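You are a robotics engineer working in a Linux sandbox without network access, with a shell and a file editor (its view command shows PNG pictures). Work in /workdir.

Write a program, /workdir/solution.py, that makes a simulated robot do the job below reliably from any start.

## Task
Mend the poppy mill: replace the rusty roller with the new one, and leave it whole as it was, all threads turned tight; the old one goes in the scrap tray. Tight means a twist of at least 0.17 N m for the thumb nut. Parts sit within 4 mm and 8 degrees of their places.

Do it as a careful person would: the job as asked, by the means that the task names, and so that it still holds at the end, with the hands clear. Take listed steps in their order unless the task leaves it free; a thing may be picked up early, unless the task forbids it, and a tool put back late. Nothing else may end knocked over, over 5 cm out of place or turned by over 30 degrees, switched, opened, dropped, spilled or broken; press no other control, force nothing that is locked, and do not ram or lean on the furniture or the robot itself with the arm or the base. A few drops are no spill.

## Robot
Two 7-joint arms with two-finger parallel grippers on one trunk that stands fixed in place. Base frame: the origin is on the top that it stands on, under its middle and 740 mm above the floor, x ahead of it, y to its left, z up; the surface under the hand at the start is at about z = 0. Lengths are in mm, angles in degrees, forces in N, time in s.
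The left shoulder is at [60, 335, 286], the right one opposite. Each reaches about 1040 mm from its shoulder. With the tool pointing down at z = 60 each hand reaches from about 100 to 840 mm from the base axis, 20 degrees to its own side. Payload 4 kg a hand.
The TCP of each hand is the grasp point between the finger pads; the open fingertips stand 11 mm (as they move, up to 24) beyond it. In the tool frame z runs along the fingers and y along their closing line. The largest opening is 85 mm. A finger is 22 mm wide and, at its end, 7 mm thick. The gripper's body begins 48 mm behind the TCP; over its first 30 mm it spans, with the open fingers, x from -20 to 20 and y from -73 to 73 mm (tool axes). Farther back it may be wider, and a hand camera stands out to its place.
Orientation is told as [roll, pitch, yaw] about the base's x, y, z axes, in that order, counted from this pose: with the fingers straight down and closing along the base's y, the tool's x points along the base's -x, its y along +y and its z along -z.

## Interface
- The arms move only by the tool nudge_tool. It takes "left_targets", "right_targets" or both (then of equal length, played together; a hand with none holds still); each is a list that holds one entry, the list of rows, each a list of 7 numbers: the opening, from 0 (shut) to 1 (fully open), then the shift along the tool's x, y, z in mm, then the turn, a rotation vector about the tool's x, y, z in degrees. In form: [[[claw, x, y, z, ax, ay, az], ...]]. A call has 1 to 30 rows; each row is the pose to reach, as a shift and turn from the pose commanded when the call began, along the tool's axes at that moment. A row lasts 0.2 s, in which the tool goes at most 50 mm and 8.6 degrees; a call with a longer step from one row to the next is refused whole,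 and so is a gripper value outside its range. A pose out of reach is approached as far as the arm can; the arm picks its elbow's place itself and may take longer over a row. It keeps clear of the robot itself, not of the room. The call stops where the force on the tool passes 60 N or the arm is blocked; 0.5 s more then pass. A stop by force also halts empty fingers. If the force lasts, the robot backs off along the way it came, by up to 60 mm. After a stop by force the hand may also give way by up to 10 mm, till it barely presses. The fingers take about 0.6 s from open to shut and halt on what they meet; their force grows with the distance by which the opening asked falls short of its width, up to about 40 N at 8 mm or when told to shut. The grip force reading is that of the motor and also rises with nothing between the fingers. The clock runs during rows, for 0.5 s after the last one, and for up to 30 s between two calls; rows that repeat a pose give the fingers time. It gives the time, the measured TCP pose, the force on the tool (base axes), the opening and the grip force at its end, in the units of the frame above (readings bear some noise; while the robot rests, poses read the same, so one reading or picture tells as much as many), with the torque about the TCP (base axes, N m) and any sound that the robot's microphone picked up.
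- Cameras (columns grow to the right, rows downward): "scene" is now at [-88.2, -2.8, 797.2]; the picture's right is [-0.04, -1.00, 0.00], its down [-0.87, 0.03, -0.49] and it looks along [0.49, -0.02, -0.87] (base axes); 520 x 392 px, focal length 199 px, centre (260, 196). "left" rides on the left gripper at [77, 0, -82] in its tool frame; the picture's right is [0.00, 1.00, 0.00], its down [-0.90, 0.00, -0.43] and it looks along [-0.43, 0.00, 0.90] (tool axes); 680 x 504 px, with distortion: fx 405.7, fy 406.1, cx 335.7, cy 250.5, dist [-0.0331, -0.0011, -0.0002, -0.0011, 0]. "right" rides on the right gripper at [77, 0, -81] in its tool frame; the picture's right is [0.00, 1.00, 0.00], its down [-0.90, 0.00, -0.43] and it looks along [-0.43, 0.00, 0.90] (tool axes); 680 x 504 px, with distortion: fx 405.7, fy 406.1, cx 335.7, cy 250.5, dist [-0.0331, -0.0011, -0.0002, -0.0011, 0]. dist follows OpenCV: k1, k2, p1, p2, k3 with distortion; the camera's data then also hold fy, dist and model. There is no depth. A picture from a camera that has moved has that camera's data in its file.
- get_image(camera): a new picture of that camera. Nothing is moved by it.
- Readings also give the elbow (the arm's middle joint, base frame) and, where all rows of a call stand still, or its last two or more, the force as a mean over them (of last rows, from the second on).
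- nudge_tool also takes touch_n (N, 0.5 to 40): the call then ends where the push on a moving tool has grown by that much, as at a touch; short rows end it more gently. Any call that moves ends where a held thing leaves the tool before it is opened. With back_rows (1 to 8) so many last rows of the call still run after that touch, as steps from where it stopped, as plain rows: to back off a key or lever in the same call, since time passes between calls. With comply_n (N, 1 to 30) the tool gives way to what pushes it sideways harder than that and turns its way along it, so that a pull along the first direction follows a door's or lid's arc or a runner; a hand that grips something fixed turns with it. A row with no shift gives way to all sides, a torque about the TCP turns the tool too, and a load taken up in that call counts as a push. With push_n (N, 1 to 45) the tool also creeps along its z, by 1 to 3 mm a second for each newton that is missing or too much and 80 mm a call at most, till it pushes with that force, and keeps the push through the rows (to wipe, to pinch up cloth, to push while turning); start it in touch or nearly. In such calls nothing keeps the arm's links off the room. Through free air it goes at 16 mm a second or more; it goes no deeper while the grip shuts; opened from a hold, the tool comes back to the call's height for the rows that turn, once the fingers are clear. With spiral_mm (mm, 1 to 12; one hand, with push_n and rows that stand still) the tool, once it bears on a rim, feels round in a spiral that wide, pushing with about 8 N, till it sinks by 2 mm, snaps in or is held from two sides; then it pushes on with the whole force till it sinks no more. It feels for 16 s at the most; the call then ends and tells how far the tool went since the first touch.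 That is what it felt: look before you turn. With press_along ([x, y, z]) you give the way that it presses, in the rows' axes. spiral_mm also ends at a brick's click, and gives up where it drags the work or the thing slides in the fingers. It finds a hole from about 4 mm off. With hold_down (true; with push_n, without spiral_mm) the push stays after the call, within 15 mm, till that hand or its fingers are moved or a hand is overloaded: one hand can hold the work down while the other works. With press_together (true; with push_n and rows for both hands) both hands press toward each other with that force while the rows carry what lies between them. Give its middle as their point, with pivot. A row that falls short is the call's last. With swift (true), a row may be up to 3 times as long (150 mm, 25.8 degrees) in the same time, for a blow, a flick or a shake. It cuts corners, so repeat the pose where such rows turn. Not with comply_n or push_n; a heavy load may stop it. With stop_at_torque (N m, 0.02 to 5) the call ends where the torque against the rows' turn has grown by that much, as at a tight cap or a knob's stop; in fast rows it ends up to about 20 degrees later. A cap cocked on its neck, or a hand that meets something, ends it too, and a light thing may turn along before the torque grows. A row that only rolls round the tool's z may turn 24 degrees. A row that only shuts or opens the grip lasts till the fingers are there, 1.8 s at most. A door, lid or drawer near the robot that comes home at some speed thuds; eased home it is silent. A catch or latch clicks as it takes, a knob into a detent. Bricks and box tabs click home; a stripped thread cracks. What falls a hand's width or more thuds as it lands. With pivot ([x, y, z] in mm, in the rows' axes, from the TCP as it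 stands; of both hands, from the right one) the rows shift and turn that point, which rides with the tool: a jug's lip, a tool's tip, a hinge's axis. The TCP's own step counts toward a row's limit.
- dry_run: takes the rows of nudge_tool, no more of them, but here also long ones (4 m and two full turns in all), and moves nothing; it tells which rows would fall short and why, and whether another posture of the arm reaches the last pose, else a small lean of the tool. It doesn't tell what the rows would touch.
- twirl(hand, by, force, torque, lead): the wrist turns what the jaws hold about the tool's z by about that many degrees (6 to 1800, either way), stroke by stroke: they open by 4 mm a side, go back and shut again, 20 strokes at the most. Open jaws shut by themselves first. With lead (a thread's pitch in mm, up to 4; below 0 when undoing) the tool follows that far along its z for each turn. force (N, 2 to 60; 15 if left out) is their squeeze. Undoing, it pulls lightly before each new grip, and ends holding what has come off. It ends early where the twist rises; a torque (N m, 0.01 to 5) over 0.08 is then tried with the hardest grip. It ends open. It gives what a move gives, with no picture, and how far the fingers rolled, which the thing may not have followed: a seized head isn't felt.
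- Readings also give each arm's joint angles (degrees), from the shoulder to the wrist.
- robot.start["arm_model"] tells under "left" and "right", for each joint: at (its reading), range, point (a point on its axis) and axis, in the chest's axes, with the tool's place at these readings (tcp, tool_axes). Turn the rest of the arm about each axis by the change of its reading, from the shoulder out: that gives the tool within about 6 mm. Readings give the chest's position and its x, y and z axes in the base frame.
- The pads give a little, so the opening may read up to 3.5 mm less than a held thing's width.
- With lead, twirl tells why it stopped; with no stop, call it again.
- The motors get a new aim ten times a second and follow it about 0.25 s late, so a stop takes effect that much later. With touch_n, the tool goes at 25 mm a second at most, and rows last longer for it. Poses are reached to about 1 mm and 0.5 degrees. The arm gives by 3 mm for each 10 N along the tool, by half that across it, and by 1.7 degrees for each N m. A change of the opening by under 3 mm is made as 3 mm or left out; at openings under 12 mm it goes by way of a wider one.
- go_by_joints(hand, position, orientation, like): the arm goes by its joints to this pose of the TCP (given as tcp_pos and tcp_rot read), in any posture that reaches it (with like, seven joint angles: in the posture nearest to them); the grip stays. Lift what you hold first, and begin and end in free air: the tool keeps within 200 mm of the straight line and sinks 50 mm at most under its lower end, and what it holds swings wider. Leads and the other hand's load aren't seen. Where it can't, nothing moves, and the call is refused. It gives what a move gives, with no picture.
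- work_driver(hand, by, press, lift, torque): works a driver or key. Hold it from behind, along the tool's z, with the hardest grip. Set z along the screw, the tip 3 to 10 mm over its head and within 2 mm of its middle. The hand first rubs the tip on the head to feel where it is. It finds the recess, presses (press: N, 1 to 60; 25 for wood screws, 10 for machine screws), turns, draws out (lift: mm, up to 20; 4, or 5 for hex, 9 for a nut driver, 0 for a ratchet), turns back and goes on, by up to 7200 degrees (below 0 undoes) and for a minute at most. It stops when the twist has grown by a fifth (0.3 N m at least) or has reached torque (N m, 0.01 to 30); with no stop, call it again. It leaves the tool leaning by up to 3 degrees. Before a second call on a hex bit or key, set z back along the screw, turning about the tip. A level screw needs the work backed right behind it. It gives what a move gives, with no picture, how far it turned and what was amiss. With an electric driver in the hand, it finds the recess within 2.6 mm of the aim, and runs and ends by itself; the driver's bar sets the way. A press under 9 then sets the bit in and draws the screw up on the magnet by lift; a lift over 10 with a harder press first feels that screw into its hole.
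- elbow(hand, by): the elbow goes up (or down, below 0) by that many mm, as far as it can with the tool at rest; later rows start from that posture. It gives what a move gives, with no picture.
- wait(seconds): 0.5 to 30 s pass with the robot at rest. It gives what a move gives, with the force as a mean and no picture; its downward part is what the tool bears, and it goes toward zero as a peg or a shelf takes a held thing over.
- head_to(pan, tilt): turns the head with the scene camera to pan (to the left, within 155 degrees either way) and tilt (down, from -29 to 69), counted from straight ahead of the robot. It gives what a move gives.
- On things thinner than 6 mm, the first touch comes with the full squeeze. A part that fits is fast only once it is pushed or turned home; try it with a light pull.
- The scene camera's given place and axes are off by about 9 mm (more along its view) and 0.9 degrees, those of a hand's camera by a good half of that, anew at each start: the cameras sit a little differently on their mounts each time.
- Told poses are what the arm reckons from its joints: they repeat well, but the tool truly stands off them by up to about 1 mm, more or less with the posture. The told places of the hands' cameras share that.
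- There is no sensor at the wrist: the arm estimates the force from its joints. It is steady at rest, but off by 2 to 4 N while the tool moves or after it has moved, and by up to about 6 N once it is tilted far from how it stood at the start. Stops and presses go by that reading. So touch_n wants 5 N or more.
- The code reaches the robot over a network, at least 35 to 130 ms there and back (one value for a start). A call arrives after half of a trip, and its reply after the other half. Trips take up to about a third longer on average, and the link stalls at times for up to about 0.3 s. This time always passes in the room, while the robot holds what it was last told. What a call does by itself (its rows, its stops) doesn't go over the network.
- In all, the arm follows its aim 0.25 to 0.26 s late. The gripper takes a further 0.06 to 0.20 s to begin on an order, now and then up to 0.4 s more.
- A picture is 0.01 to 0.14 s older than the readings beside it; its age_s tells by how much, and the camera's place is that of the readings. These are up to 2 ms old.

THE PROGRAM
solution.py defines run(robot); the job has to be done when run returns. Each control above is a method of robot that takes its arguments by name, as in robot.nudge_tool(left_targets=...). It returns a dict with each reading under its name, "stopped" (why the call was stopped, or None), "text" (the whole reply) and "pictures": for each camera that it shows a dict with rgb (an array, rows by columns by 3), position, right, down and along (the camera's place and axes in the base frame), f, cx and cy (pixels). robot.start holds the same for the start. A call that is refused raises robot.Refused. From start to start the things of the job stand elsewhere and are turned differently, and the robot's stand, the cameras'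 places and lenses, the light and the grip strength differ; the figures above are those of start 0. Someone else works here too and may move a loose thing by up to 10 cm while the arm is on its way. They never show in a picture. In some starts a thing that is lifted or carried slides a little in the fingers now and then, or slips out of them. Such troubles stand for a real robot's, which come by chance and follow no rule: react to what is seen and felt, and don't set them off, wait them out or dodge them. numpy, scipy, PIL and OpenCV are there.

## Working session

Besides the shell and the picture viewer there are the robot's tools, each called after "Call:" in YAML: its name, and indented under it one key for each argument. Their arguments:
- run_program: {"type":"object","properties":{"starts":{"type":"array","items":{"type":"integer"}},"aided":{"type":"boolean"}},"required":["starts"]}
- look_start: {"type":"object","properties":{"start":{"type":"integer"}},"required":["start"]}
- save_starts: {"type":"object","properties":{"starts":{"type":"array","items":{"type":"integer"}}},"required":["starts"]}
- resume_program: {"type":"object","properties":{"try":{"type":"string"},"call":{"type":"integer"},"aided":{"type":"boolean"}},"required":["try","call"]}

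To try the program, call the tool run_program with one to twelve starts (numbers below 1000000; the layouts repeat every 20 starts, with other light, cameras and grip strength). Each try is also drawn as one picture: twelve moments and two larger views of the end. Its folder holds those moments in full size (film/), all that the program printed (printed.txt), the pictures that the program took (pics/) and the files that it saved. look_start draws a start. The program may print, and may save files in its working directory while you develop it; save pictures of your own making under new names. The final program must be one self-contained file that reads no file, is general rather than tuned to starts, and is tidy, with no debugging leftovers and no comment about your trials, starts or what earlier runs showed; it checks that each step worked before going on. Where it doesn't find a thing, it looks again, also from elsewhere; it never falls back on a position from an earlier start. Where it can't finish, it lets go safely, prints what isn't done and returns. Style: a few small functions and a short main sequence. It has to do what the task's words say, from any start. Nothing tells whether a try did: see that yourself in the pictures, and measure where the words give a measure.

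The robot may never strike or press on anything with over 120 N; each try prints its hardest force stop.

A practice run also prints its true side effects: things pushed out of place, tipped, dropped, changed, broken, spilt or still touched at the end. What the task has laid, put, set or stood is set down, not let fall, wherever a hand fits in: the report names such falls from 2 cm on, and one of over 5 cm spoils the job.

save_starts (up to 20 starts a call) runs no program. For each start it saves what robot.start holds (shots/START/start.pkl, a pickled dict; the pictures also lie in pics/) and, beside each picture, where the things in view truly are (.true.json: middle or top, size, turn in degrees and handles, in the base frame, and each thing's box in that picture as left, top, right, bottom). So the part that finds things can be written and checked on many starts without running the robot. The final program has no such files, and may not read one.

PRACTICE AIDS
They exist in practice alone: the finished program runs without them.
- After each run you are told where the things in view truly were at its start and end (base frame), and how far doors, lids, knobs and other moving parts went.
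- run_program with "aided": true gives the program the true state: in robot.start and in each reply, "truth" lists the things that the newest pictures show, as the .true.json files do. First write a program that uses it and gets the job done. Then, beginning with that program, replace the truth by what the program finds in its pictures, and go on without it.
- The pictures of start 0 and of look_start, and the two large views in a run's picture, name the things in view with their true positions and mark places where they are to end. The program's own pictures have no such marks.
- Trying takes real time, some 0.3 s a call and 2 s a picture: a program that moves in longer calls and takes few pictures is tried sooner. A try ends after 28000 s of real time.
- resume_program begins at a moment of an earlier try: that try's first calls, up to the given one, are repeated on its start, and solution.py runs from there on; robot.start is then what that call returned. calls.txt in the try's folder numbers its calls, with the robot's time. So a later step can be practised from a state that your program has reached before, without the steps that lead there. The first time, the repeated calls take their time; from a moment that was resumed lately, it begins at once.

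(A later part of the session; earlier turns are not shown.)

```bash
cd /workdir && cat src/d_*.py src/e_*.py
```

```text
# ---------------------------------------------------------------- seeing

BINS = 8
FLAT, LEVEL, ASLANT = (5, 5, 0, 3, 0, 0), (5, 5, 5, 3, 0, 0), (5, 5, 5, 3, 5, 5)


class Shot:
    """A picture with its edges and colours.

    mount corrects the camera's told pose; screens are the shapes, with their poses, that may block the view.
    """

    def __init__(self, picture, mount, screens=()):
        self.picture, self.screens = picture, list(screens)
        self.told = np.eye(4)
        self.told[:3] = np.transpose([picture[key] for key in ("right", "down", "along", "position")])
        self.camera = self.told @ mount
        rgb = cv2.GaussianBlur(np.float32(picture["rgb"]) / 255, (0, 0), 0.9)
        self.size = np.array(rgb.shape[1::-1])
        self.find_edges(rgb)
        red, green, blue = cv2.GaussianBlur(rgb, (0, 0), 1.2).transpose(2, 0, 1) + 0.02
        masks = {"blue": blue > 1.45 * red, "grey": (blue > 0.66 * red) & (blue < 1.5 * red),
                 "warm": blue < 0.75 * red, "brass": blue < 0.42 * green, "rust": green < 0.58 * red}
        self.colour_distance = {name: distance_to(mask) for name, mask in masks.items()}

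    @property
    def eye(self):
        return self.camera[:3, 3]

    def find_edges(self, rgb):
        lab = cv2.cvtColor(rgb ** 0.75, cv2.COLOR_RGB2Lab)
        self.gradient = [cv2.Sobel(lab, cv2.CV_32F, *axis) for axis in ((1, 0), (0, 1))]
        gx, gy = self.gradient
        angle = 0.5 * np.arctan2(2 * (gx * gy).sum(axis=2), (gx * gx - gy * gy).sum(axis=2))
        strength = np.sqrt((gx * gx + gy * gy).sum(axis=2))
        self.grain = np.median(strength) + 1
        scaled = np.minimum(100 * strength / self.grain, 20000)
        steps = np.int16(scaled * np.cos(angle)), np.int16(scaled * np.sin(angle))
        ways = [abs(wrap(angle * BINS / np.pi - way, BINS)) < 1 for way in range(BINS)]
        levels = [cv2.Canny(*steps, low, 1.5 * low, L2gradient=True) > 0 for low in (180, 450)]
        self.edge_distance = np.array([[distance_to(edges & way) for way in ways] for edges in levels])

    def project(self, points, camera=None):
        local = apply(inv(self.camera if camera is None else camera), points)
        depth = np.maximum(local[..., 2], 1)
        x, y = np.clip(local[..., 0] / depth, -2, 2), np.clip(local[..., 1] / depth, -2, 2)
        lens, r2 = self.picture, np.minimum(x * x + y * y, 4)
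        k1, k2, p1, p2, k3 = lens.get("dist", (0,) * 5)
        radial = 1 + r2 * (k1 + r2 * (k2 + r2 * k3)) + 2 * (p1 * y + p2 * x)
        return np.stack([lens["cx"] + lens["f"] * (x * radial + p2 * r2),
                         lens["cy"] + lens.get("fy", lens["f"]) * (y * radial + p1 * r2)], axis=-1)

    def inside(self, pixels):
        return ((pixels > 2) & (pixels < self.size - 3)).all(axis=-1)

    def shows(self, points):
        shown = self.inside(self.project(points))
        for shape, pose in self.screens:
            shown[shown] = ~shape.hides(pose, points[shown], self.eye, 1)
        return shown

    def cells(self, pixels):
        cells = np.clip(pixels + 0.5, 0, self.size - 1).astype(int)
        return cells[..., 1], cells[..., 0]

    def pixels_and_normals(self, points, directions):
        pixels = self.project(points)
        along = self.project(points + directions) - pixels
        return pixels, along[..., ::-1] * (1, -1) / (norm(along, axis=-1, keepdims=True) + 1e-9)

    def edge_score(self, points, directions, slack):
        """How near, from 0 to 1, each set of model points lies to edges that run their way."""
        pixels, normals = self.pixels_and_normals(points, directions)
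        way = np.rint(np.arctan2(normals[..., 1], normals[..., 0]) * BINS / np.pi).astype(int) % BINS
        rows, columns = self.cells(pixels)
        near = np.maximum(0, 1 - (np.float32(self.edge_distance[:, way, rows, columns]) / slack) ** 2).mean(axis=0)
        return np.where(self.inside(pixels), near, 0.25).mean(axis=-1)

    def colour_score(self, colour, points, slack):
        pixels = self.project(points)
        return ((self.colour_distance[colour][self.cells(pixels)] <= slack) & self.inside(pixels)).mean(axis=-1)

    def nearest_edges(self, pixels, normals, reach):
        """For each pixel, the offset along its normal to the likeliest edge, and a weight for that edge."""
        offsets = np.arange(-2 * reach - 1, 2 * reach + 2) / 2
        line = np.float32(pixels[:, None] + offsets[:, None] * normals[:, None])
        gx, gy = (cv2.remap(g, line, None, cv2.INTER_LINEAR) / self.grain for g in self.gradient)
        nx, ny = normals.T[:, :, None, None]
        across, along = norm(gx * nx + gy * ny, axis=2), norm(gx * ny - gy * nx, axis=2)
        before, here, after = across[:, :-2], across[:, 1:-1], across[:, 2:]
        peak = (here >= before) & (here > after) & (here > 1.3 * along[:, 1:-1])
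        weight = peak * np.clip((here - 1.2) / 2, 0, 1)
        offset = offsets[1:-1] + (after - before) / (4 * np.maximum(2 * here - before - after, 1e-6)) * peak
        best = np.arange(len(line)), (weight * here ** 0.3 * np.exp(-2 * (offset / reach) ** 2)).argmax(axis=1)
        return offset[best], weight[best]


def distance_to(mask):
    return np.float16(np.minimum(cv2.distanceTransform(np.uint8(~mask), cv2.DIST_L2, 3), 100))


class Fit:
    """A shape's pose drawn onto the edges of a shot, and the share of its outline that found one.

    freedom tells how far x, y, z, yaw, pitch and roll may be expected to differ from the guess.
    """

    def __init__(self, shot, shape, guess, freedom):
        self.shot, self.pose, self.support = shot, guess, 0.0
        change = np.zeros(6)
        for reach in (5, 4, 3, 2):
            points, directions = shape.outline(self.pose, shot.eye)
            seen = shot.shows(apply(self.pose, points))
            if seen.sum() < max(25, 0.15 * len(seen)):
                return
            self.points, directions = points[seen], directions[seen] @ self.pose[:3, :3].T
            pixels, self.normals = shot.pixels_and_normals(apply(self.pose, self.points), directions)
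            offsets, self.weights = shot.nearest_edges(pixels, self.normals, reach)
            self.edges = pixels + offsets[:, None] * self.normals
            change = least_squares(lambda c: np.r_[self.misfit(moved(guess, frame(*c * freedom))), c], change).x
            self.pose = moved(guess, frame(*change * freedom))
        self.support = self.weights[abs(self.offsets(self.pose)) < 1.5].sum() / max(seen.sum(), 0.4 * len(seen))
        spots = apply(self.pose, np.reshape(shape.spots, (-1, 3)))
        spots = spots[shot.shows(spots)]
        if len(spots):
            self.support *= min(1, 0.4 + 1.5 * shot.colour_score(shape.colour, spots, 2))

    def offsets(self, pose, camera=None):
        return ((self.shot.project(apply(pose, self.points), camera) - self.edges) * self.normals).sum(axis=1)

    def misfit(self, pose, camera=None):
        offsets = self.offsets(pose, camera)
        return self.weights * offsets / (1 + offsets ** 2) ** 0.3


def grid(reach, step):
    """Shifts that fill a box of these half sizes."""
    axes = [np.arange(-(r // step), r // step + 1) * step for r in reach]
    return np.stack(np.meshgrid(*axes), axis=-1).reshape(-1, len(reach))


def best_shifts(shot, shape, pose, shifts, step, keep):
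    """The few shifts of the pose that match the shot best, as pairs of score and pose."""
    middle = apply(pose, shape.points.mean(axis=0))
    slack = 1.5 + step * shot.picture["f"] / norm(shot.eye - middle)
    if shape.colour and len(shifts) > 1000:
        shifts = shifts[shot.colour_score(shape.colour, apply(pose, shape.spots) + shifts[:, None], slack / 2) > 0.4]
        shifts = shifts[shot.shows(middle + shifts)]
    points, directions = shape.outline(pose, shot.eye)
    points, directions = apply(pose, points), directions @ pose[:3, :3].T
    if abs(shifts).max(initial=0) < 25:
        seen = shot.shows(points)
        points, directions = points[seen], directions[seen]
    if len(points) < 15 or not len(shifts):
        return []
    for count, left in ((20, 400), (60, 60), (240, keep)):
        if len(shifts) > left or left == keep:
            some = np.linspace(0, len(points) - 1, min(count, len(points))).astype(int)
            scores = shot.edge_score(points[some] + shifts[:, None], directions[some], slack)
            order = np.argsort(-scores)[:left]
            shifts, scores = shifts[order], scores[order]
    return [(score, frame(*shift) @ pose) for score, shift in zip(scores, shifts)]


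def search(shot, shape, guess, reach, turn, freedom=FLAT):
    """The best fit within reach (x, y, z) of the guess and within a turn to either side."""
    def ranked(pose, shifts, step, turn, keep):
        angles = grid([turn], np.degrees(1.4 * step / shape.radius))[:, 0]
        found = [hit for angle in angles
                 for hit in best_shifts(shot, shape, moved(pose, frame(yaw=angle)), shifts, step, keep)]
        return [pose for _, pose in sorted(found, key=lambda hit: -hit[0])]

    step = float(np.clip(max(reach) / 6, 1.5, np.clip(shape.radius / 13, 2, 15)))
    seeds = []
    for pose in ranked(guess, grid(reach, step), step, turn, 20):
        if len(seeds) < (6 if max(reach) > 30 else 2) and all(gap(pose, seed) > 3 * step for seed in seeds):
            seeds.append(pose)
    fits = [Fit(shot, shape, guess, freedom)]
    for pose in seeds:
        fine = step
        while fine > 1.5:
            fine /= 2
            near = grid(np.minimum(reach, 3 * fine), fine)
            pose = (ranked(pose, near, fine, min(turn, np.degrees(3 * fine / shape.radius)), 1) or [pose])[0]
        fits.append(Fit(shot, shape, pose, freedom))
    return first_best(fits, 0.03)


def first_best(fits, margin):
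    return next(fit for fit in fits if all(other.support <= fit.support + margin for other in fits))


def cross_check(shot, shape, first):
    """Fit the shape in a second shot, along the line of sight of a first fit. Both add to the support."""
    sight = first.pose[:3, 3] - first.shot.eye
    hits = best_shifts(shot, shape, first.pose, grid([20], 1) * sight / sight[2], 1, 1)
    pose = next((pose for _, pose in hits if gap(pose, first.pose) > 5), first.pose)
    fit = first_best([Fit(shot, shape, pose, freedom) for freedom in (FLAT, ASLANT)], 0.2)
    fit.support = np.sqrt(fit.support * first.support)
    return fit


def solve_mount(fits):
    """The camera's error on its mount, and the pose on the board, that suit these fits of one thing."""
    def pose(values):
        return frame(*values[6:8], BOARD_TOP, values[8])

    def misfit(values):
        mount = frame(*values[:6])
        return np.concatenate([values[:6] / (3, 3, 5, 0.4, 0.4, 0.4)]
                              + [fit.misfit(pose(values), fit.shot.told @ mount) for fit in fits])

    values = least_squares(misfit, np.r_[np.zeros(6), fits[0].pose[:2, 3], yaw_of(fits[0].pose)]).x
    return frame(*values[:6]), pose(values)


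# ---------------------------------------------------------------- things and arms

WRIST = (0, 0, 310)


class Thing:
    """Something on the table. Its place is counted from what carries it: the mill, an arm or nothing."""

    def __init__(self, name, shape, place, carrier=None, lost=False):
        self.name, self.shape, self.place, self.carrier, self.lost = name, shape, place, carrier, lost
        self.seat = place if carrier else None
        self.turns = 0

    @property
    def pose(self):
        return self.carrier.pose @ self.place if self.carrier else self.place

    def note(self, pose, carrier):
        self.place, self.carrier = inv(carrier.pose) @ pose if carrier else pose, carrier

    def points(self):
        return apply(self.pose, self.shape.points)


class Arm:
    def __init__(self, robot, name, things):
        self.robot, self.name, self.things = robot, name, things
        self.side = 1 if name == "left" else -1
        self.shoulder = np.array([60, 335 * self.side, 286])
        self.home = frame(320, 570 * self.side, 300, 180 + 40 * self.side)
        self.mount, self.asked = np.eye(4), 85
        self.read(robot.start)

    @property
    def load(self):
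        return next((thing for thing in self.things if thing.carrier is self), None)

    def read(self, reply):
        self.pose = frame(*reply[self.name + "_tcp_pos"], *reply[self.name + "_tcp_rot"][::-1])
        self.opening, self.joints = reply[self.name + "_opening"], reply[self.name + "_joint angles"]
        part = self.load
        if part and (not self.holds(part) or "left the tool" in reply["text"]):
            part.note(part.pose, None)
            part.lost = True
            raise Trouble("it slipped out of the fingers")
        return reply

    def holds(self, part):
        return -9 < self.opening - part.shape.width < 4.5

    def play(self, rows, **options):
        """Run rows of shifts and turns; tell why they stopped early, if they did."""
        rows = [[self.asked / 85, *map(float, row)] for row in rows]
        stopped = self.read(self.robot.nudge_tool(**{self.name + "_targets": [rows]}, **options))["stopped"]
        if stopped and not options:
            raise Trouble(stopped)
        return stopped

    def open_to(self, opening):
        if opening != self.asked:
            self.asked = opening
            self.play([np.zeros(6)])

    def move(self, target, step=45, **options):
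        way = np.r_[(inv(self.pose) @ target)[:3, 3], turn_between(self.pose, target)] * (-1, 1, -1, -1, 1, -1)
        count = min(29, 1 + int(max(norm(way[:3]) / step, norm(way[3:]) / 8)))
        stopped = self.play([way * min(1, k / count) for k in range(1, count + 2)], **options)
        if not options and gap(self.pose, target) > 6:
            raise Trouble(f"the {self.name} arm fell short")
        return stopped

    def settle(self, target):
        for _ in range(3):
            if gap(self.pose, target) > 0.6 or norm(turn_between(self.pose, target)) > 0.5:
                self.move(target)

    def roll(self, opening, angle, depth=0.0):
        """Set the fingers, then roll clockwise about them while going that much deeper."""
        self.asked = opening
        self.play(np.linspace(np.zeros(6), (0, 0, depth, 0, 0, angle), 2 + int(abs(angle) / 23.5)))

    def roll_to(self, opening, twist):
        """Roll to this angle from the middle of the wrist's range."""
        last_joint = -self.side * self.joints[6]
        self.roll(opening, last_joint + wrap(self.posture(self.pose)[2] - last_joint) - twist)

    def bearing(self, point):
        return np.degrees(np.arctan2(point[1] - self.shoulder[1], point[0] - self.shoulder[0]))

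    def posture(self, hand):
        """The wrist's distance and bearing from the shoulder, and its roll from the middle of its range."""
        wrist = apply(hand, WRIST)
        return norm(wrist - self.shoulder), self.bearing(wrist), wrap(yaw_of(hand) - self.bearing(wrist) - 180)

    def strain(self, hand):
        distance, _, twist = self.posture(hand)
        from_trunk = norm(apply(hand, WRIST)[:2])
        return max(0, 285 - distance, distance - 630, 200 - from_trunk) / 15 + (twist / 90) ** 2

    def swing(self, target):
        """Go by the joints. Rolling swings the elbow out; that is undone first, as the hand would dip on its way."""
        if abs(self.joints[2]) > 50:
            self.roll_to(self.asked, 0)
        _, bearing, twist = self.posture(target)
        like = np.array([-self.side * bearing, 20, 0, 105, 0, 55, -self.side * twist])
        angles = Rotation.from_matrix(target[:3, :3]).as_euler("xyz", degrees=True)
        self.read(self.robot.go_by_joints(hand=self.name, position=target[:3, 3].tolist(),
                                          orientation=angles.tolist(), like=like.tolist()))
        if gap(self.pose, target) > 6:
            raise Trouble(f"the {self.name} arm was held up")

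    def follow(self, *stations):
        for station in stations:
            if gap(self.pose, station) > 3 or norm(turn_between(self.pose, station)) > 2:
                self.move(station)

    def clear_height(self):
        """The height at which the hand, with its load, passes over everything."""
        top = max(thing.points()[:, 2].max() for thing in self.things if thing is not self.load and not thing.lost)
        return top + max(25, self.load.shape.grip + self.load.shape.depth(self.load.pose) if self.load else 0)

    def travel(self, target):
        """Go up, across and down. Unless the way is short, it leads over the top of everything."""
        if norm((target - self.pose)[:2, 3]) > 25 or norm(turn_between(self.pose, target)) > 20:
            height = max(target[2, 3], self.clear_height() + 62)
            start = max(height, self.pose[2, 3])
            self.follow(at_height(self.pose, start), levelled(self.pose, start))
            self.swing(levelled(target, height))
            self.follow(at_height(target, height))
        self.follow(at_height(self.pose, max(self.pose[2, 3], target[2, 3])), target)

    def viewpoint(self, point, aside=0, height=280):
        way = frame(*self.shoulder[:2], height, self.bearing(point))
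        return way @ frame(np.clip(norm(point[:2] - self.shoulder[:2]) + 30, 300, 570), aside, yaw=180)

    def look(self, hidden=()):
        """A new shot, in which all things but these may block the view."""
        screens = [(thing.shape, thing.pose) for thing in self.things
                   if not (thing in hidden or thing.lost or thing.shape in (BOARD, TRAY))]
        picture = self.robot.get_image(camera=self.name)["pictures"][self.name]
        return Shot(picture, self.mount, screens + [(gripper(self.opening), self.pose)])
```

```bash
cd /workdir && cat src/f_*.py
```

```text
# ---------------------------------------------------------------- finding

def overview(robot):
    """The rough poses of the board and of the tray at its one end, from the head's camera."""
    for pan in (0, -25, 25):
        robot.head_to(pan=pan, tilt=60)
        shot = Shot(robot.get_image(camera="scene")["pictures"]["scene"], np.eye(4))
        tray = search(shot, TRAY, frame(350, 0, BOARD_TOP), (250, 600, 0), 90)
        ends = [tray.pose @ frame(yaw=yaw) @ frame(-250, 0, -BOARD_TOP) for yaw in (0, 180)]
        board = first_best([search(shot, BOARD, guess, (80, 80, 30), 5, LEVEL) for guess in ends], 0)
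        if tray.support > TRAY.needed and board.support > BOARD.needed:
            return at_height(board.pose, 0), tray.pose
    raise Trouble("the board and the tray are not in sight")


class Bench:
    """The arms, and what is known of the things on the table."""

    def __init__(self, robot):
        board, tray = overview(robot)
        self.board, self.tray = Thing("board", BOARD, board), Thing("tray", TRAY, tray)
        self.mill = mill = Thing("mill", STAND, raised(board, BOARD_TOP))
        self.hopper = Thing("hopper", HOPPER, frame(z=83), mill)
        self.bridge = Thing("bridge", BRIDGE, frame(z=68), mill)
        self.nuts = [Thing("thumb nut", NUT, frame(side * STUD_X, 0, 103.5), mill) for side in SIDES]
        self.old_roller, self.crank_roller = (
            Thing(name, shape, frame(0, side * 17.5, 62, side * 90, 10), mill)
            for name, shape, side in (("rusty roller", RUSTY_ROLLER, -1), ("crank roller", STEEL_ROLLER, 1)))
        self.new_roller = Thing("new roller", STEEL_ROLLER, board @ frame(-235, 0, 31), lost=True)
        self.things = [self.board, self.tray, mill, self.hopper, self.bridge, *self.nuts,
                       self.old_roller, self.crank_roller, self.new_roller]
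        self.leaflet = Thing("leaflet", LEAFLET, frame(*board[:2, 3]))
        self.arms = [Arm(robot, name, self.things) for name in ("left", "right")]
        self.main, self.helper = sorted(self.arms, key=lambda arm: gap(arm.home, tray))

    def parts_on(self, thing):
        return [part for part in self.things if part.carrier is thing]

    def make_room(self, arm):
        for other in self.arms:
            if other is not arm:
                other.travel(other.home)


def check(bench, arm, thing, reach=10, lift=0):
    """Correct a thing's pose from where the hand is now; the thing counts as lost if it is not there."""
    parts = bench.parts_on(thing)
    fit = search(arm.look([thing, *parts]), thing.shape.carrying(parts), thing.pose, (reach, reach, lift), 6)
    thing.lost = fit.support < thing.shape.needed or norm((fit.pose - thing.pose)[:2, 3]) > reach + 3
    if thing.lost:
        bench.mill.lost |= thing.carrier is bench.mill
        raise Trouble(f"the {thing.name} is not where it was")
    thing.note(fit.pose, thing.carrier)


def check_hold(bench, arm, part):
    """See whether the held part has slid down between the fingers."""
    before = part.pose
    check(bench, arm, part, 0, 14)
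    part.note(at_height(before, part.pose[2, 3]) if gap(before, part.pose) > 2.5 else before, arm)


def sightings(bench, shot, thing, shape, spot):
    """The best fits for the thing in its seat, and for each way in which it may lie near the spot or on the bridge."""
    fits = [] if thing.seat is None else [search(shot, shape, bench.mill.pose @ thing.seat, (12, 12, 0), 10)]
    floors = [((*spot[:2], BOARD_TOP), 170)] + [(apply(bench.bridge.pose, (0, 0, 24)), 56)] * (thing.shape is NUT)
    for point, reach in floors:
        for tilt, turn in shape.rests:
            pose = frame(*point, yaw_of(thing.pose), tilt)
            fits.append(search(shot, shape, raised(pose, shape.depth(pose)), (reach, reach, 0), turn))
    return fits


def look_round(bench, arm, thing, spot):
    """The best fit for the thing near a spot. A part, which may lie at any height, is looked at from two places."""
    hidden = [thing, *bench.parts_on(thing)]
    shape = thing.shape.carrying(hidden[1:])
    arm.travel(arm.viewpoint(spot, 120 if arm.load else 0))
    fits = sightings(bench, arm.look(hidden), thing, shape, spot)
    best = first_best(fits, 0)
    if shape.grip and best.support > 0.8 * shape.needed:
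        views = [arm.viewpoint(best.pose[:3, 3], side * 90, arm.clear_height() + 35) for side in SIDES]
        arm.travel(max(views, key=lambda view: gap(view, arm.pose) + 2 * gap(view, bench.mill.pose)))
        shot = arm.look(hidden)
        best = first_best([cross_check(shot, shape, fit) for fit in fits], 0.03)
    return best


def find(bench, arm, thing):
    """Look for a thing where it was last, then in other places over the board."""
    bench.make_room(arm)
    last, fits = thing.pose[:3, 3], []
    others = apply(bench.board.pose, [(x, y, 0) for x in (-280, -90, 90, 280) for y in (-100, 80)])
    for spot in [last, *sorted(others, key=lambda point: norm(point - last))]:
        with suppress(arm.robot.Refused):
            fits.append(look_round(bench, arm, thing, spot))
            if fits[-1].support > thing.shape.needed + 0.1:
                break
    best = max(fits, key=lambda fit: fit.support, default=None)
    if not best or best.support < thing.shape.needed:
        raise Trouble(f"the {thing.name} is not to be found")
    seated = thing.seat is not None and gap(best.pose, bench.mill.pose @ thing.seat) < 9 and tilt_of(best.pose) < 20
    thing.note(best.pose, bench.mill if seated else None)
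    thing.lost = False


def calibrate(bench, arm):
    """Learn how the hand's camera sits on its mount, from views of the whole mill from several sides."""
    mill, parts = bench.mill, bench.parts_on(bench.mill)
    find(bench, arm, mill)
    shape, fits = STAND.carrying(parts), []
    over = frame(*mill.pose[:2, 3], 235, arm.bearing(mill.pose[:2, 3]) + 180)
    for view in (frame(0, 110, 40), frame(0, -110, 40), frame(yaw=-90), frame(yaw=90)):
        arm.travel(over @ view)
        fits.append(search(arm.look([mill, *parts]), shape, mill.pose, (24, 24, 12), 3, LEVEL))
    shots = [fit.shot for fit in fits]
    for _ in range(4):
        fits = [fit for fit in fits if fit.support > shape.needed]
        if len(fits) < 3:
            raise Trouble(f"the {arm.name} camera does not show the mill clearly")
        arm.mount, mill.place = solve_mount(fits)
        for shot in shots:
            shot.camera = shot.told @ arm.mount
        fits = [Fit(shot, shape, mill.pose, ASLANT) for shot in shots]


def survey(bench):
    calibrate(bench, bench.helper)
    find(bench, bench.helper, bench.new_roller)
    calibrate(bench, bench.main)
    find(bench, bench.main, bench.tray)
    bench.board.place = search(bench.main.look(), BOARD, bench.board.pose, (40, 40, 0), 3).pose


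def spot_rust(bench, arm):
    """See which of the two rollers in the open mill is the rusty one."""
    bench.make_room(arm)
    arm.travel(arm.viewpoint(bench.mill.pose[:3, 3]))
    shot, old, crank = arm.look(), bench.old_roller, bench.crank_roller

    def rustiness(seat):
        points = apply(bench.mill.pose @ seat, grid((8, 16, 0), 2))
        return shot.colour_score("rust", points, 0) - shot.colour_score("grey", points, 0)

    crank.seat, old.seat = crank.place, old.place = sorted((crank.seat, old.seat), key=rustiness)


# ---------------------------------------------------------------- choosing

def awkwardness(bench, arm, part, hand):
    """How hard this hand pose is on the arm, and how close it comes to other things."""
    points = apply(hand, np.vstack([gripper(part.shape.opening).points, HAND_BODY.points])[::2])
    rooms = [thing.shape.distance(thing.pose, points).min() for thing in [*bench.things, bench.leaflet]
             if thing is not part and thing is not bench.board]
    rooms.append(RESTS.distance(bench.board.pose, points).min())
    return arm.strain(hand) + sum(max(0, 8 - room) / 4 + 2 * max(0, -room) for room in rooms)


def best_grip(bench, arm, part):
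    """The least cost of taking the part with this arm, and the part's pose in the hand that goes with it.

    A fallen nut is best taken across its head and with the hand leaning, so that leaning back sets it upright.
    """
    shape, pose, options = part.shape, part.pose, []
    fallen = shape is NUT and tilt_of(pose) > 20
    base = frame(*pose[:3, 3], np.degrees(np.arctan2(pose[1, 2], pose[0, 2]))) if fallen else pose
    floor = pose[2, 3] - shape.depth(pose) + 1.5
    for yaw, lean in product(shape.yaws, shape.leans):
        hand = base @ frame(yaw=yaw, pitch=lean) @ frame(z=shape.grip)
        hand = at_height(hand, max(hand[2, 3], floor + gripper(shape.width).depth(hand)))
        hold = inv(hand) @ pose
        if fallen and 0.2 < abs(hold[1, 2]) < 0.95:
            continue
        cost = awkwardness(bench, arm, part, hand)
        if fallen:
            cost += abs(lean) / 40 + min(tilt_of(frame(pitch=back) @ hold) for back in shape.leans) / 15
        else:
            cost += abs(lean) / (4 if shape is NUT else 10)
        if shape in (BRIDGE, HOPPER):
            cost += arm.strain(bench.mill.pose @ part.seat @ inv(hold))
        options.append((cost, hold))
    return min(options, key=lambda option: option[0])


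def best_place(bench, arm, part, pose):
    """Of the poses that are as good as this one for the held part, the one that suits the arm best, with its cost."""
    options = []
    for yaw, lean in product(part.shape.yaws, part.shape.leans):
        goal = pose @ frame(yaw=yaw, pitch=lean) @ attitude(part.place)
        cost = abs(lean) / 10 + (tilt_of(goal) / 3 if part.shape is NUT else 0)
        options.append((cost + awkwardness(bench, arm, part, goal @ inv(part.place)), goal))
    return min(options, key=lambda option: option[0])


def free_spot(bench, arm, part):
    """A place on the board for the held part: in easy reach, with room for the hand, and near the tray."""
    local, board = grid((350, 110, 0), 10), bench.board.pose
    spots, outline = apply(board, local)[:, :2], part.shape.points[:, :2] @ board[:2, :2].T
    rooms = [norm(spots - each.shoulder[:2], axis=1) - 280 for each in bench.arms]
    rooms.append(600 - norm(spots - arm.shoulder[:2], axis=1))
    for thing in bench.things:
        points = thing.points()
        points = points[points[:, 2] > BOARD_TOP + 3]
        if thing is not part and len(points) > 3:
            sides = ConvexHull(points[:, :2], qhull_options="QJ").equations.T
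            gaps = spots @ sides[:2] + sides[2] + (outline @ sides[:2]).min(axis=0)
            rooms.append(gaps.max(axis=1) - 15 - 0.45 * (points[:, 2].max() - BOARD_TOP))
    best = np.argmax(np.min(rooms, axis=0, initial=15) - norm(spots - bench.tray.pose[:2, 3], axis=1) / 30)
    goal = best_place(bench, arm, part, board @ frame(*local[best, :2], BOARD_TOP + part.shape.depth(board)))[1]
    return at_height(goal, BOARD_TOP + part.shape.depth(goal))


# ---------------------------------------------------------------- threads

STROKE = 230


def wind_up(bench, arm, nut, way):
    """Roll the open hand back for a stroke, and centre it on the nut with the fingertips clear of the bridge."""
    arm.roll_to(NUT.opening, way * STROKE / 2)
    arm.move(frame(*nut.pose[:2, 3], (bench.mill.pose @ nut.seat)[2, 3] + NUT.grip + 4.5, yaw_of(arm.pose)))


def unscrew(bench, arm, nut):
    """Turn the nut back, stroke by stroke, until it follows a light pull."""
    for _ in range(16):
        wind_up(bench, arm, nut, -1)
        start = arm.pose[2, 3]
        arm.roll(0, -STROKE, -LEAD * STROKE / 360)
        if not arm.holds(nut):
            raise Trouble("the fingers missed it")
        arm.move(raised(arm.pose, 4))
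        rise = arm.pose[2, 3] - start
        if rise > 2.6:
            nut.place = at_height(nut.place, nut.seat[2, 3] + THREAD + rise)
            return
        nut.turns += STROKE / 360
    raise Trouble("it does not come off its thread")


def screw_down(bench, arm, nut):
    """Run the nut most of the way down with a grip too light to strip it, then tighten it by feel."""
    reach_round(bench, arm, nut)
    while nut.turns > 1:
        wind_up(bench, arm, nut, 1)
        arm.roll(NUT.width - 3, STROKE, LEAD * STROKE / 360 + 0.6)
        nut.turns -= STROKE / 360
    for _ in range(5):
        wind_up(bench, arm, nut, 0.7)
        reply = arm.read(arm.robot.twirl(hand=arm.name, by=720, force=20, torque=0.4, lead=LEAD))
        if "torque asked for" in reply["text"]:
            nut.turns, nut.place = 0, at_height(nut.place, nut.seat[2, 3])
            return
    raise Trouble("it does not get tight")


# ---------------------------------------------------------------- handling

def reach_round(bench, arm, part):
    """Bring the open fingers down on both sides of the part, looking on the way. Returns its pose in the hand."""
    hold = best_grip(bench, arm, part)[1]
    arm.travel(raised(part.pose @ inv(hold), 50))
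    arm.open_to(part.shape.opening)
    if part.carrier:
        check(bench, arm, part.carrier)
    check(bench, arm, part)
    arm.settle(raised(part.pose @ inv(hold), 30))
    stopped = arm.move(part.pose @ inv(hold), step=5, touch_n=10)
    short = arm.pose[2, 3] - (part.pose @ inv(hold))[2, 3] + 0.5 if stopped else 0
    if short > 4.5:
        part.lost = True
        raise Trouble("the fingers met something on the way down")
    check(bench, arm, part, 3)
    arm.settle(raised(part.pose @ inv(hold), short))
    hold[::2, 3] = (inv(arm.pose) @ part.pose)[::2, 3]
    return hold


def pick(bench, arm, part):
    bench.make_room(arm)
    hold = reach_round(bench, arm, part)
    if part.shape is NUT and part.carrier:
        unscrew(bench, arm, part)
        hold = frame(z=(part.pose - arm.pose)[2, 3])
    arm.open_to(0)
    start = arm.pose
    if not arm.holds(part) or arm.move(raised(start, 28), step=4, touch_n=15) or not arm.holds(part):
        if arm.holds(part):
            arm.move(start, step=3, touch_n=8)
        part.lost = True
        raise Trouble("it did not come up with the hand")
    part.note(arm.pose @ hold, arm)


def lower(arm, part, goal):
    """Lower the held part toward the goal until it touches; tell how far above the goal that was."""
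    hand = goal @ inv(part.place)
    arm.settle(raised(hand, 28))
    arm.move(raised(hand, -7), step=1.7, touch_n=6)
    return (part.pose - goal)[2, 3]


def let_go(arm, part, carrier=None):
    part.note(part.pose, carrier)
    arm.open_to(part.shape.opening)
    arm.move(raised(arm.pose, 50))


def set_down(bench, arm, part, goal):
    """A touch that comes early is tried once more: the part may have slid down, or something may lie there."""
    arm.travel(raised(goal @ inv(part.place), 28))
    if lower(arm, part, goal) > 4 and lower(arm, part, goal) > 14:
        arm.move(raised(arm.pose, 30))
        for thing in bench.things:
            thing.lost |= not thing.carrier and thing is not bench.board and gap(thing.pose, goal) < 200
        raise Trouble("something is in the way")
    part.note(goal, arm)
    let_go(arm, part)
    part.lost = part.shape is NUT and tilt_of(goal) > 5
    if not part.lost:
        check(bench, arm, part, 20)


def park(bench, arm, part):
    set_down(bench, arm, part, free_spot(bench, arm, part))


def scrap(bench, arm, part):
    tray = bench.tray
    middle = tray.pose @ frame(z=TRAY_FLOOR + part.shape.depth(tray.pose), yaw=90)
    place = inv(tray.pose) @ best_place(bench, arm, part, middle)[1]
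    arm.travel(raised(tray.pose @ place @ inv(part.place), 80))
    check(bench, arm, tray)
    set_down(bench, arm, part, tray.pose @ place)
    bench.new_roller.seat = part.seat


def insert(bench, arm, part):
    """Put the held part into its seat on the mill, feeling for the way in if it rests too high."""
    mill, seat = bench.mill, raised(part.seat, THREAD if part.shape is NUT else 0)
    if part.shape not in (BRIDGE, HOPPER):
        seat = inv(mill.pose) @ best_place(bench, arm, part, mill.pose @ seat)[1]
    arm.travel(raised(mill.pose @ seat @ inv(part.place), 55))
    check_hold(bench, arm, part)
    check(bench, arm, mill, 4)
    goal = mill.pose @ seat
    if lower(arm, part, goal) > 2:
        arm.play(np.zeros((3, 6)), push_n=8, spiral_mm=4)
    if (part.pose - goal)[2, 3] > 3:
        arm.move(raised(arm.pose, 30))
        part.lost = True
        raise Trouble("it does not go into its seat")
    let_go(arm, part, mill)


def install(bench, arm, part):
    insert(bench, arm, part)
    if part.shape is NUT:
        screw_down(bench, arm, part)
        let_go(arm, part, bench.mill)
    check(bench, arm, bench.mill)
    check(bench, arm, part)
    if gap(part.place, part.seat) > 3.5:
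        raise Trouble("it does not sit in its place")
    part.place = part.seat


def carry(bench, part, deliver):
    """Pick the part up with the handier arm and deliver it. After a mishap, look round and try again."""
    arm = bench.main
    for _ in range(12):
        try:
            for thing in bench.things:
                if thing.lost and thing is not arm.load:
                    find(bench, arm, thing)
            if not arm.load:
                arm = min(bench.arms, key=lambda arm: best_grip(bench, arm, part)[0] + 3 * (arm is bench.helper))
                pick(bench, arm, part)
            askew = part.lost or part.shape is NUT and tilt_of(part.place) > 5
            if deliver is not install or not askew:
                return deliver(bench, arm, part)
            park(bench, arm, part)
        except (Trouble, arm.robot.Refused) as trouble:
            print(f"The {part.name}: {trouble}")
            if not arm.load:
                arm.open_to(max(arm.asked, part.shape.opening))
    raise Trouble(f"too many mishaps with the {part.name}")


def withdraw(bench):
    """Set down whatever is still held, and take the hands away."""
    for arm in sorted(bench.arms, key=lambda arm: not arm.load):
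        try:
            if arm.load:
                part, goal = arm.load, free_spot(bench, arm, arm.load)
                arm.travel(raised(goal @ inv(part.place), 28))
                lower(arm, part, goal)
                let_go(arm, part)
            arm.travel(arm.home)
        except (Trouble, arm.robot.Refused) as trouble:
            print(f"The {arm.name} arm could not withdraw: {trouble}")


def run(robot):
    bench, steps = None, []
    try:
        bench = Bench(robot)
        survey(bench)
        covers = [bench.hopper, *bench.nuts, bench.bridge]
        steps = ([(park, part) for part in covers] + [(scrap, bench.old_roller), (install, bench.new_roller)]
                 + [(install, part) for part in reversed(covers)])
        while steps:
            deliver, part = steps[0]
            if deliver is scrap:
                spot_rust(bench, bench.main)
            carry(bench, part, deliver)
            steps.pop(0)
        print("The mill is mended, and the rusty roller is in the scrap tray.")
    except (Trouble, robot.Refused) as trouble:
        undone = ", ".join(f"{deliver.__name__} the {part.name}" for deliver, part in steps)
        print(f"Stopped: {trouble}. Not done: {undone or 'the whole job'}.")
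    if bench:
        withdraw(bench)
```

```bash
cd /workdir && cat dev/trace.py dev/mock.py lv.py sv.py svlib.py; ls dev runs | head -100
```

```text
# ================= dev trace =================
import time as _time, pickle as _pickle, traceback as _tb
_LOG=open('log.txt','w'); _T0=_time.time(); _N=[0,0]; _LIMIT=3600; _real_print=print; _B=[None]
def _log(*a): _real_print(*a,file=_LOG,flush=True)
def print(*a): _log('PRINT',*a); _real_print(*a)
def _f(v,n=1): return ' '.join(('%.*f'%(n,x)) for x in np.ravel(v))
def _six(T): return np.r_[T[:3,3],Rotation.from_matrix(T[:3,:3]).as_euler('xyz',degrees=True)[::-1]]
class _Robot:
    def __init__(s,r): s.r=r; s.start=r.start; s.Refused=r.Refused; s.truth=None
    def __getattr__(s,name):
        def call(**kw):
            if _time.time()-_T0>_LIMIT: raise SystemExit('real time budget')
            _N[0]+=1
            try: r=getattr(s.r,name)(**kw)
            except s.Refused as e: _log('#%d REFUSED'%_N[0],name,e); raise
            if name=='get_image': s.truth=r.get('truth'); return r
            h=kw.get('hand') or ('left' if 'left_targets' in kw else 'right'); rows=kw.get(h+'_targets')
            what=name[:5] if not rows else 'n%d[%s]%s'%(len(rows[0]),_f(rows[0][-1]),''.join(k[0] for k in kw if 'targets' not in k))
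            extra=[l[:110] for l in r['text'].split('\n') if not l.startswith(('left_','right_','chest','head','time_s','truth')) and 'joints allow' not in l]
            _log('#%d t%.0f'%(_N[0],r['time_s']),h[0],what,'>',_f(r[h+'_tcp_pos']),'|',_f(r[h+'_tcp_rot']),'o',r[h+'_opening'],'F',_f(r[h+'_wrist_force'],0),'J',_f(r[h+'_joint angles'],0),*extra)
            return r
        return call
_look=Arm.look
def _look2(self,hidden=()):
    shot=_look(self,hidden); _N[1]+=1
    _pickle.dump(dict(shot.picture,rgb=cv2.imencode('.jpg',shot.picture['rgb'][...,::-1],[1,97,7,0x111111])[1],mount=self.mount,hand=self.pose,opening=self.opening,truth=self.robot.truth,name=self.name,
        things=[(t.name,t.pose,t in hidden,t.lost,t.carrier and t.carrier.name) for t in self.things]),open('s%03d.pkl'%_N[1],'wb'))
    return shot
Arm.look=_look2
_TN={'mill':('poppy mill stand',51.7),'bridge':('bearing bridge',12),'thumb nut':('thumb nut',-3),'hopper':('poppy hopper',43.7),'new roller':('roller',0),'rusty roller':('rusty roller',0),'tray':('scrap tray',11)}
_LAST=[None]; _first=first_best; _search=search; _cross=cross_check
def search(*a):
    f=_search(*a); _LAST.append('%02.0f'%min(99,100*f.support)); return f
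def cross_check(*a):
    f=_cross(*a); _LAST.append('x%02.0f'%min(99,100*f.support)); return f
def _seen(fn):
    def g(bench,arm,thing,*a):
        before=thing.pose; del _LAST[1:]; t0=_time.process_time()
        try: return fn(bench,arm,thing,*a)
        finally:
            n,dz=_TN[thing.name]; c=apply(thing.pose,(0,0,dz)); T=[t for t in arm.robot.truth or [] if t['name']==n and 'centre' in t]
            e=min(((c-t['centre'])@arm.pose[:3,:3] for t in T),key=norm,default=None)
            _log('  ',fn.__name__.upper(),thing.name,'s%d'%_N[1],*_LAST[1:],'at',_f(_six(thing.pose)),'moved',_f(_six(inv(before)@thing.pose)[:4]),'' if e is None else 'ERR '+_f(e),*(['tilt%d/%d'%(tilt_of(thing.pose),min(T,key=lambda t:norm(c-t['centre'])).get('tilt',0))] if T and n=='thumb nut' and fn.__name__=='find' else []),'cpu%.1f'%(_time.process_time()-t0))
    return g
check=_seen(check); find=_seen(find)
def _stage(fn):
    def g(bench,arm,*a):
        _log('==',fn.__name__,*[x.name for x in a if hasattr(x,'name')],'rt%d'%(_time.time()-_T0))
        _pickle.dump(dict(call=_N[0],things=[(t.place,t.seat,t.turns,t.lost,t.carrier and t.carrier.name) for t in bench.things],arms=[(x.mount,x.asked) for x in bench.arms]),open('state%04d.pkl'%_N[0],'wb'))
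        r=fn(bench,arm,*a)
        if fn.__name__=='calibrate': _log('   MOUNT',_f(_six(arm.mount),2),'mill',_f(_six(bench.mill.pose)))
        return r
    g.__name__=fn.__name__; return g
calibrate,pick,park,scrap,install,screw_down=map(_stage,(calibrate,pick,park,scrap,install,screw_down))
_run=run
def run(robot):
    try: _run(_Robot(robot))
    except BaseException: print(_tb.format_exc()[-900:])
    _log('END rt%d cpu%d'%(_time.time()-_T0,_time.process_time()))
"""offline logic test: python3 dev/mock.py START [fault seed]"""
import os,sys; os.environ['OMP_NUM_THREADS']='1'; os.environ['OPENBLAS_NUM_THREADS']='1'
import glob,json,pickle
n=int(sys.argv[1]); os.makedirs(f'/tmp/mock{n}',exist_ok=True); os.chdir(f'/tmp/mock{n}')
src=''.join(open(f).read() for f in sorted(glob.glob('/workdir/src/[a-f]_*.py')))+open('/workdir/dev/trace.py').read(); open('sol.py','w').write(src)
exec(compile(src,'sol.py','exec')); cv2.setNumThreads(1)
rng=np.random.default_rng(int(sys.argv[2]) if len(sys.argv)>2 else 0); FAULT=len(sys.argv)>2
st=pickle.load(open(f'/workdir/shots/{n}/start.pkl','rb')); TR={t['name']:t for t in json.load(open(f'/workdir/shots/{n}/pics/000_scene.true.json'))['things'] if 'centre' in t}
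def P(name,z,a=0): return frame(*TR[name]['centre'][:2],z,TR[name]['yaw']+a)
S=P('poppy mill stand',14)
W=[['board',BOARD,P('poppy mill board',0),(205,140,70),0],['scrap tray',TRAY,P('scrap tray',14),(120,125,130),11],['poppy mill stand',STAND,S,(30,50,120),51.7],['bearing bridge',BRIDGE,S@frame(z=68),(170,110,50),12],
 ['poppy hopper',HOPPER,S@frame(z=83),(30,40,170),43.7],['thumb nut',NUT,S@frame(41,0,103.5),(130,100,20),-3],['thumb nut',NUT,S@frame(-41,0,103.5),(130,100,20),-3],['rusty roller',RUSTY_ROLLER,S@frame(0,-17.5,62,90),(110,45,20),0],
 ['crank',STEEL_ROLLER,S@frame(0,17.5,62,90),(170,170,170),0],['roller',STEEL_ROLLER,P('roller',31,90),(170,170,170),0]]
def render(pic,C):
    pic=dict(pic,right=C[:3,0],down=C[:3,1],along=C[:3,2],position=C[:3,3]); h,w=pic['rgb'].shape[:2]; pic.pop('dist',0); pic.pop('fy',0)
    im=np.zeros((h,w,3),np.float32)+(215,195,130); zb=np.full((h,w),1e9); X,Y=np.meshgrid((np.arange(w)-pic['cx'])/pic['f'],(np.arange(h)-pic['cy'])/pic['f'])
    def pr(q): return q[:,:2]/np.maximum(q[:,2:],5)*pic['f']+(pic['cx'],pic['cy'])
    for name,sh,T,col,_ in W:
        L=inv(C)@T
        for sol,pl in list(zip(sh.solids,sh.planes))+[(np.vstack([q+(0,0,.05),q-(0,0,1)]),None) for q in sh.holes]:
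            k=1 if pl is not None else .4
            if pl is None: pl=np.unique(ConvexHull(sol).equations.round(5),axis=0)
            px=pr(apply(L,sol)); a=np.clip(px.min(0)-1,0,(w,h)).astype(int); b=np.clip(px.max(0)+2,0,(w,h)).astype(int); sl=np.s_[a[1]:b[1],a[0]:b[0]]
            if (b-a).min()<1: continue
            N=pl[:,:3]@L[:3,:3].T; d=pl[:,3]-N@L[:3,3]; s=X[sl][...,None]*N[:,0]+Y[sl][...,None]*N[:,1]+N[:,2]+1e-9; t=-d/s
            tin=np.where(s<0,t,0); z=tin.max(2); hit=(z<np.where(s>0,t,1e9).min(2))&(z<zb[sl])&(z>0)
            shade=(.65+(pl[:,:3]@T[:3,:3].T)@(.15,.1,.35))[tin.argmax(2)]*k
            zb[sl][hit]=z[hit]; im[sl][hit]=shade[hit][:,None]*col
    pic['rgb']=np.uint8(np.clip(cv2.GaussianBlur(im,(0,0),.7)+rng.normal(0,2,im.shape),0,255)); return pic
def floor(w):
    p=apply(inv(W[2][2]),w[2][:3,3]); sh=w[1]
    if abs(p[0])<50 and abs(p[1])<30:
        seats={NUT:(41,0,123.5),BRIDGE:(0,0,82),HOPPER:(0,0,97)}.get(sh,(0,17.5,76))
        return seats[2]+(0 if norm(abs(p[:2])-seats[:2])<1.2 else 6)
    p=apply(inv(W[1][2]),w[2][:3,3]); return 14+sh.depth(w[2])+4*(abs(p[0])<74 and abs(p[1])<39)
class Mock:
    class Refused(Exception): pass
    def __init__(s):
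        s.start=st; s.t=0; s.H={h:frame(*st[h+'_tcp_pos'],*st[h+'_tcp_rot'][::-1]) for h in ('left','right')}; s.o={h:85 for h in s.H}; s.held={h:None for h in s.H}; s.thread={5:2190,6:2190}
        s.C={h:np.vstack([np.transpose([p[k] for k in ('right','down','along','position')]),[0,0,0,1]]) for h,p in st['pictures'].items()}
        for h in s.H: s.C[h]=inv(s.H[h])@s.C[h]
        s.E={h:frame(*rng.normal(0,(3,3,7,.2,.3,.3))) for h in s.C}
    def reply(s,stopped=None,text=''):
        r=dict(stopped=stopped,text=text+(stopped or ''),time_s=s.t)
        for h,H in s.H.items(): r.update({h+'_tcp_pos':H[:3,3].round(1),h+'_tcp_rot':_six(H)[3:][::-1].round(1),h+'_opening':s.o[h],h+'_wrist_force':[0],h+'_joint angles':s.joints(h)})
        return r
    def joints(s,h):
        sd=1 if h=='left' else -1; w=apply(s.H[h],(0,0,310))-(60,335*sd,286); tw=-sd*wrap(yaw_of(s.H[h])-np.degrees(np.arctan2(w[1],w[0]))-180)
        return [norm(w),0,.6*tw,0,0,0,.5*tw]
    def head_to(s,**k): return s.reply()
    def wait(s,**k): return s.reply()
    def get_image(s,camera):
        C=s.H.get(camera,np.eye(4))@s.C[camera]; p=render(st['pictures'][camera],C@s.E[camera]); p.update(right=C[:3,0],down=C[:3,1],along=C[:3,2],position=C[:3,3])
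        return dict(pictures={camera:p},truth=[dict(name=w[0],centre=apply(w[2],(0,0,w[4])),tilt=tilt_of(w[2])) for w in W])
    def put(s,h,H):
        i=s.held[h]
        if i is not None: W[i][2]=H@inv(s.H[h])@W[i][2]
        s.H[h]=H
    def go_by_joints(s,hand,position,orientation,like): s.put(hand,frame(*position,*orientation[::-1])); s.t+=4; return s.reply()
    def claw(s,h,o):
        i=s.held[h]
        if i is not None:
            if o>W[i][1].width:
                s.held[h]=None; s.o[h]=o
                if s.thread.get(i,0)<=0:
                    if i in s.thread:
                        T=W[i][2]; t=tilt_of(T); W[i][2]=frame(*T[:3,3],np.degrees(np.arctan2(T[1,2],T[0,2])),0 if t<25 else 48 if t<66 else 90 if t<118 else 180)
                    if W[i][2][2,3]-floor(W[i])>4: _log('FALL',W[i][0],W[i][2][2,3]-floor(W[i]))
                    W[i][2]=at_height(W[i][2],floor(W[i]))
            return
        for i,w in enumerate(W):
            if w[1].grip and o<w[1].width<s.o[h] and norm((inv(s.H[h])@w[2])[:3,3]+(0,0,w[1].grip))<12: s.held[h]=i; s.o[h]=w[1].width; return
        s.o[h]=o
    def screw(s,i,a):
        s.thread[i]=float(np.clip(s.thread[i]+a,0,2190)); W[i][2]=at_height(W[i][2],123.5-s.thread[i]/365)
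    def nudge_tool(s,touch_n=None,push_n=None,spiral_mm=None,**kw):
        (k,(rows,)),=[x for x in kw.items() if 'targets' in x[0]]; h=k[:-8]; rows=np.array(rows); assert len(rows)<=30
        d=np.diff(np.vstack([np.zeros(6),rows[:,1:]]),axis=0); assert norm(d[:,:3],axis=1).max()<=50 and norm(d[:,3:],axis=1).max()<=(8.6 if abs(d[:,3:5]).max()>0 else 24),d
        s.t+=.5+.2*len(rows); s.claw(h,rows[0,0]*85); r=rows[-1,1:]*(-1,1,-1,-1,1,-1); D=np.eye(4); D[:3,3]=r[:3]; D[:3,:3]=Rotation.from_rotvec(r[3:],degrees=True).as_matrix(); H=s.H[h]@D; i=s.held[h]
        if i in s.thread and floor(W[i])==123.5 and W[i][2][2,3]<124.5 and (abs(r[5])>20 or s.thread[i]>0):
            if abs(r[5])>20: s.screw(i,-r[5]); s.H[h]=H
            return s.reply('touch' if touch_n else None)
        s.put(h,H)
        if FAULT and i is None and r[2]<-15 and rng.random()<.04:
            w=min([w for w in W[3:] if w[2][2,3]<33],key=lambda w:gap(w[2],H),default=None)
            if w: w[2]=frame(*rng.uniform(-40,40,2))@w[2]@frame(yaw=rng.uniform(-30,30)); _log('FAULT moved',w[0])
        if i is not None:
            w=W[i]
            if spiral_mm:
                p=apply(inv(W[2][2]),w[2][:3,3]); q=np.sign(p[:2])*{NUT:(41,0),BRIDGE:(0,0),HOPPER:(0,0)}.get(w[1],(0,17.5)); s.put(h,frame(*W[2][2][:2,:2]@(q-p[:2]),-20)@H)
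            if w[2][2,3]<floor(w)-.3 and (r[2]<0 or spiral_mm): s.put(h,raised(s.H[h],floor(w)-w[2][2,3])); return s.reply('touch')
            if FAULT and r[2]>20 and rng.random()<(.15 if w[1] is NUT else .05):
                s.held[h]=None; s.o[h]=0; w[2]=at_height(w[2],floor(w)); _log('FAULT slip',w[0])
                if w[1] is NUT:
                    xy=apply(W[2][2],(rng.uniform(-70,70),rng.choice([-1,1])*rng.uniform(80,110),0))[:2] if floor(w)>40 else w[2][:2,3]
                    w[2]=frame(*xy,0,rng.uniform(0,360),rng.choice([0,48,90,90,180])); w[2]=at_height(w[2],floor(w))
                if floor(w)<40: w[2]=frame(*rng.uniform(-15,15,2))@w[2]
                return s.reply('the held thing left the tool')
        return s.reply()
    def twirl(s,hand,by,**k):
        s.claw(hand,0); i=s.held[hand]
        if i is None: return s.reply(text='hold nothing')
        s.screw(i,by); s.claw(hand,37); s.t+=50; return s.reply(text='stopped: the twist at the wrist rose to the torque asked for'*(s.thread[i]>=2190))
run(Mock())
_real_print(n,'END',[(w[0][-6:],_f(_six(inv(W[2][2])@w[2])[:4],0)) for w in W[3:] if w[0] not in('crank','rusty roller')],'rusty',_f(_six(inv(W[1][2])@W[7][2])[:4],0))
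# compact log: python3 lv.py 011/215 'regex' before after [nth]
import sys,re
L=open('/workdir/runs/%s/log.txt'%sys.argv[1].replace('/','_start')).read().split('\n')
hits=[i for i,l in enumerate(L) if re.search(sys.argv[2],l)]; b,a=int(sys.argv[3]),int(sys.argv[4])
def c(l):
    m=re.match(r'(#\d+) t(\d+) (\w) (.*?) > (.*?) \| (.*?) o (\S+) F (.*?) J ((?:-?\d+ ?){7})(.*)',l)
    if not m: return re.sub(r' cpu.*','',l).replace('-0.0','0').replace('.0 ',' ').replace('thumb ','')[:170]
    n,t,h,w,p,r,o,F,J,x=m.groups()
    k=re.match(r'n\d+\[(.*)\](\w*)',w)
    if k: v=[float(q) for q in k[1].split()]; w='c%.1f z%.0f%s%s'%(v[0],v[3],' r%.0f'%v[6] if abs(v[6])>3 else '',k[2])
    r=[float(q) for q in r.split()]; r='%.0f'%r[2] if max(abs(r[0]),abs(r[1]))<1.5 else '%.0f,%.0f,%.0f'%tuple(r)
    x=re.sub(r'stopped in row \d+ \(\w+ hand\): ','',x); x=re.sub('the force on the tool changed.*','TOUCH',x).replace('the twist at the wrist rose to the torque asked for','TORQUE').replace('fingers rolled','rolled')
    return f'{n} {h} {w} > {p} y{r} o{o} F {F.replace("-0","0")} '+('J '+J if 'go_by' in w or '-J' in sys.argv else '')+x[:130]
for k in ([int(sys.argv[5])] if len(sys.argv)>5 and sys.argv[5][0]!='-' else range(len(hits)) if '-a' in sys.argv else [0]):
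    i=hits[k]; print('\n'.join(map(c,L[max(0,i-b):i+a+1])))
# view sNNN.pkl shots: python3 sv.py [-c] [-t] run:n ...   (-c crop round hidden things, draws believed (green) and true (red) outlines)
import sys
exec(open('/workdir/vis.py').read())
SH={'mill':STAND,'hopper':HOPPER,'bridge':BRIDGE,'thumb nut':NUT,'rusty roller':RUSTY_ROLLER,'crank roller':STEEL_ROLLER,'new roller':STEEL_ROLLER,'tray':TRAY,'board':BOARD}
def sload(run,n):
    p=pickle.load(open(glob.glob(f'/workdir/runs/{run}/s{int(n):03d}.pkl')[0],'rb')); p['rgb']=cv2.imdecode(p['rgb'],1)[...,::-1].copy(); return p
def sshot(p):
    return Shot(p,p['mount'],[(SH[n],T) for n,T,h,l,c in p['things'] if not(h or l or n in('board','tray'))]+[(gripper(p['opening']),p['hand'])])
if __name__=='__main__':
    ims=[]; fl=[a for a in sys.argv[1:] if a[0]=='-']
    for a in sys.argv[1:]:
        if a[0]=='-': continue
        run,n=a.split(':'); p=sload(run.replace('/','_start'),n); s=sshot(p)
        items=[(SH[n],T) for n,T,h,l,c in p['things'] if h]
        if '-n' in fl: ims.append(gam(p['rgb'],.7))
        else: ims.append(draw(s,items,crop='-c' in fl,k=3 if '-c' in fl else 1))
    if '-c' in fl: fitsheet(ims,4,400,360)
    else: sheet(ims,2 if len(ims)<5 else 3,1 if len(ims)<5 else .75)
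exec(open('/workdir/sv.py').read().split("if __name__")[0])
import re
def checks(runglob,name,kind='CHECK'):
    for f in sorted(glob.glob(f'/workdir/runs/{runglob}/log.txt')):
        st=''
        for l in open(f):
            if l.startswith('=='): st=l.split()[1]
            m=re.search(kind+' '+name+r' s(\d+)',l)
            if m: yield f.split('/')[-2],int(m[1]),st,l
dev:
base.py
e1.py
e2.py
e3.py
e4.py
e5.py
e6.py
mock.py
trace.py

runs:
002_start1
003_start0
004_start0
005_start0
006_start0
007_start1
007_start14
007_start18
007_start2
008_start0
008_start15
008_start2
008_start7
009_start103
009_start104
009_start105
009_start106
009_start108
009_start109
009_start110
009_start111
009_start112
009_start113
009_start116
009_start117
010_start200
010_start201
010_start202
010_start203
010_start204
010_start205
010_start206
010_start207
010_start210
010_start212
010_start214
010_start218
011_start208
011_start209
011_start211
011_start213
011_start215
011_start216
011_start217
011_start219
011_start220
011_start223
011_start232
011_start238
```

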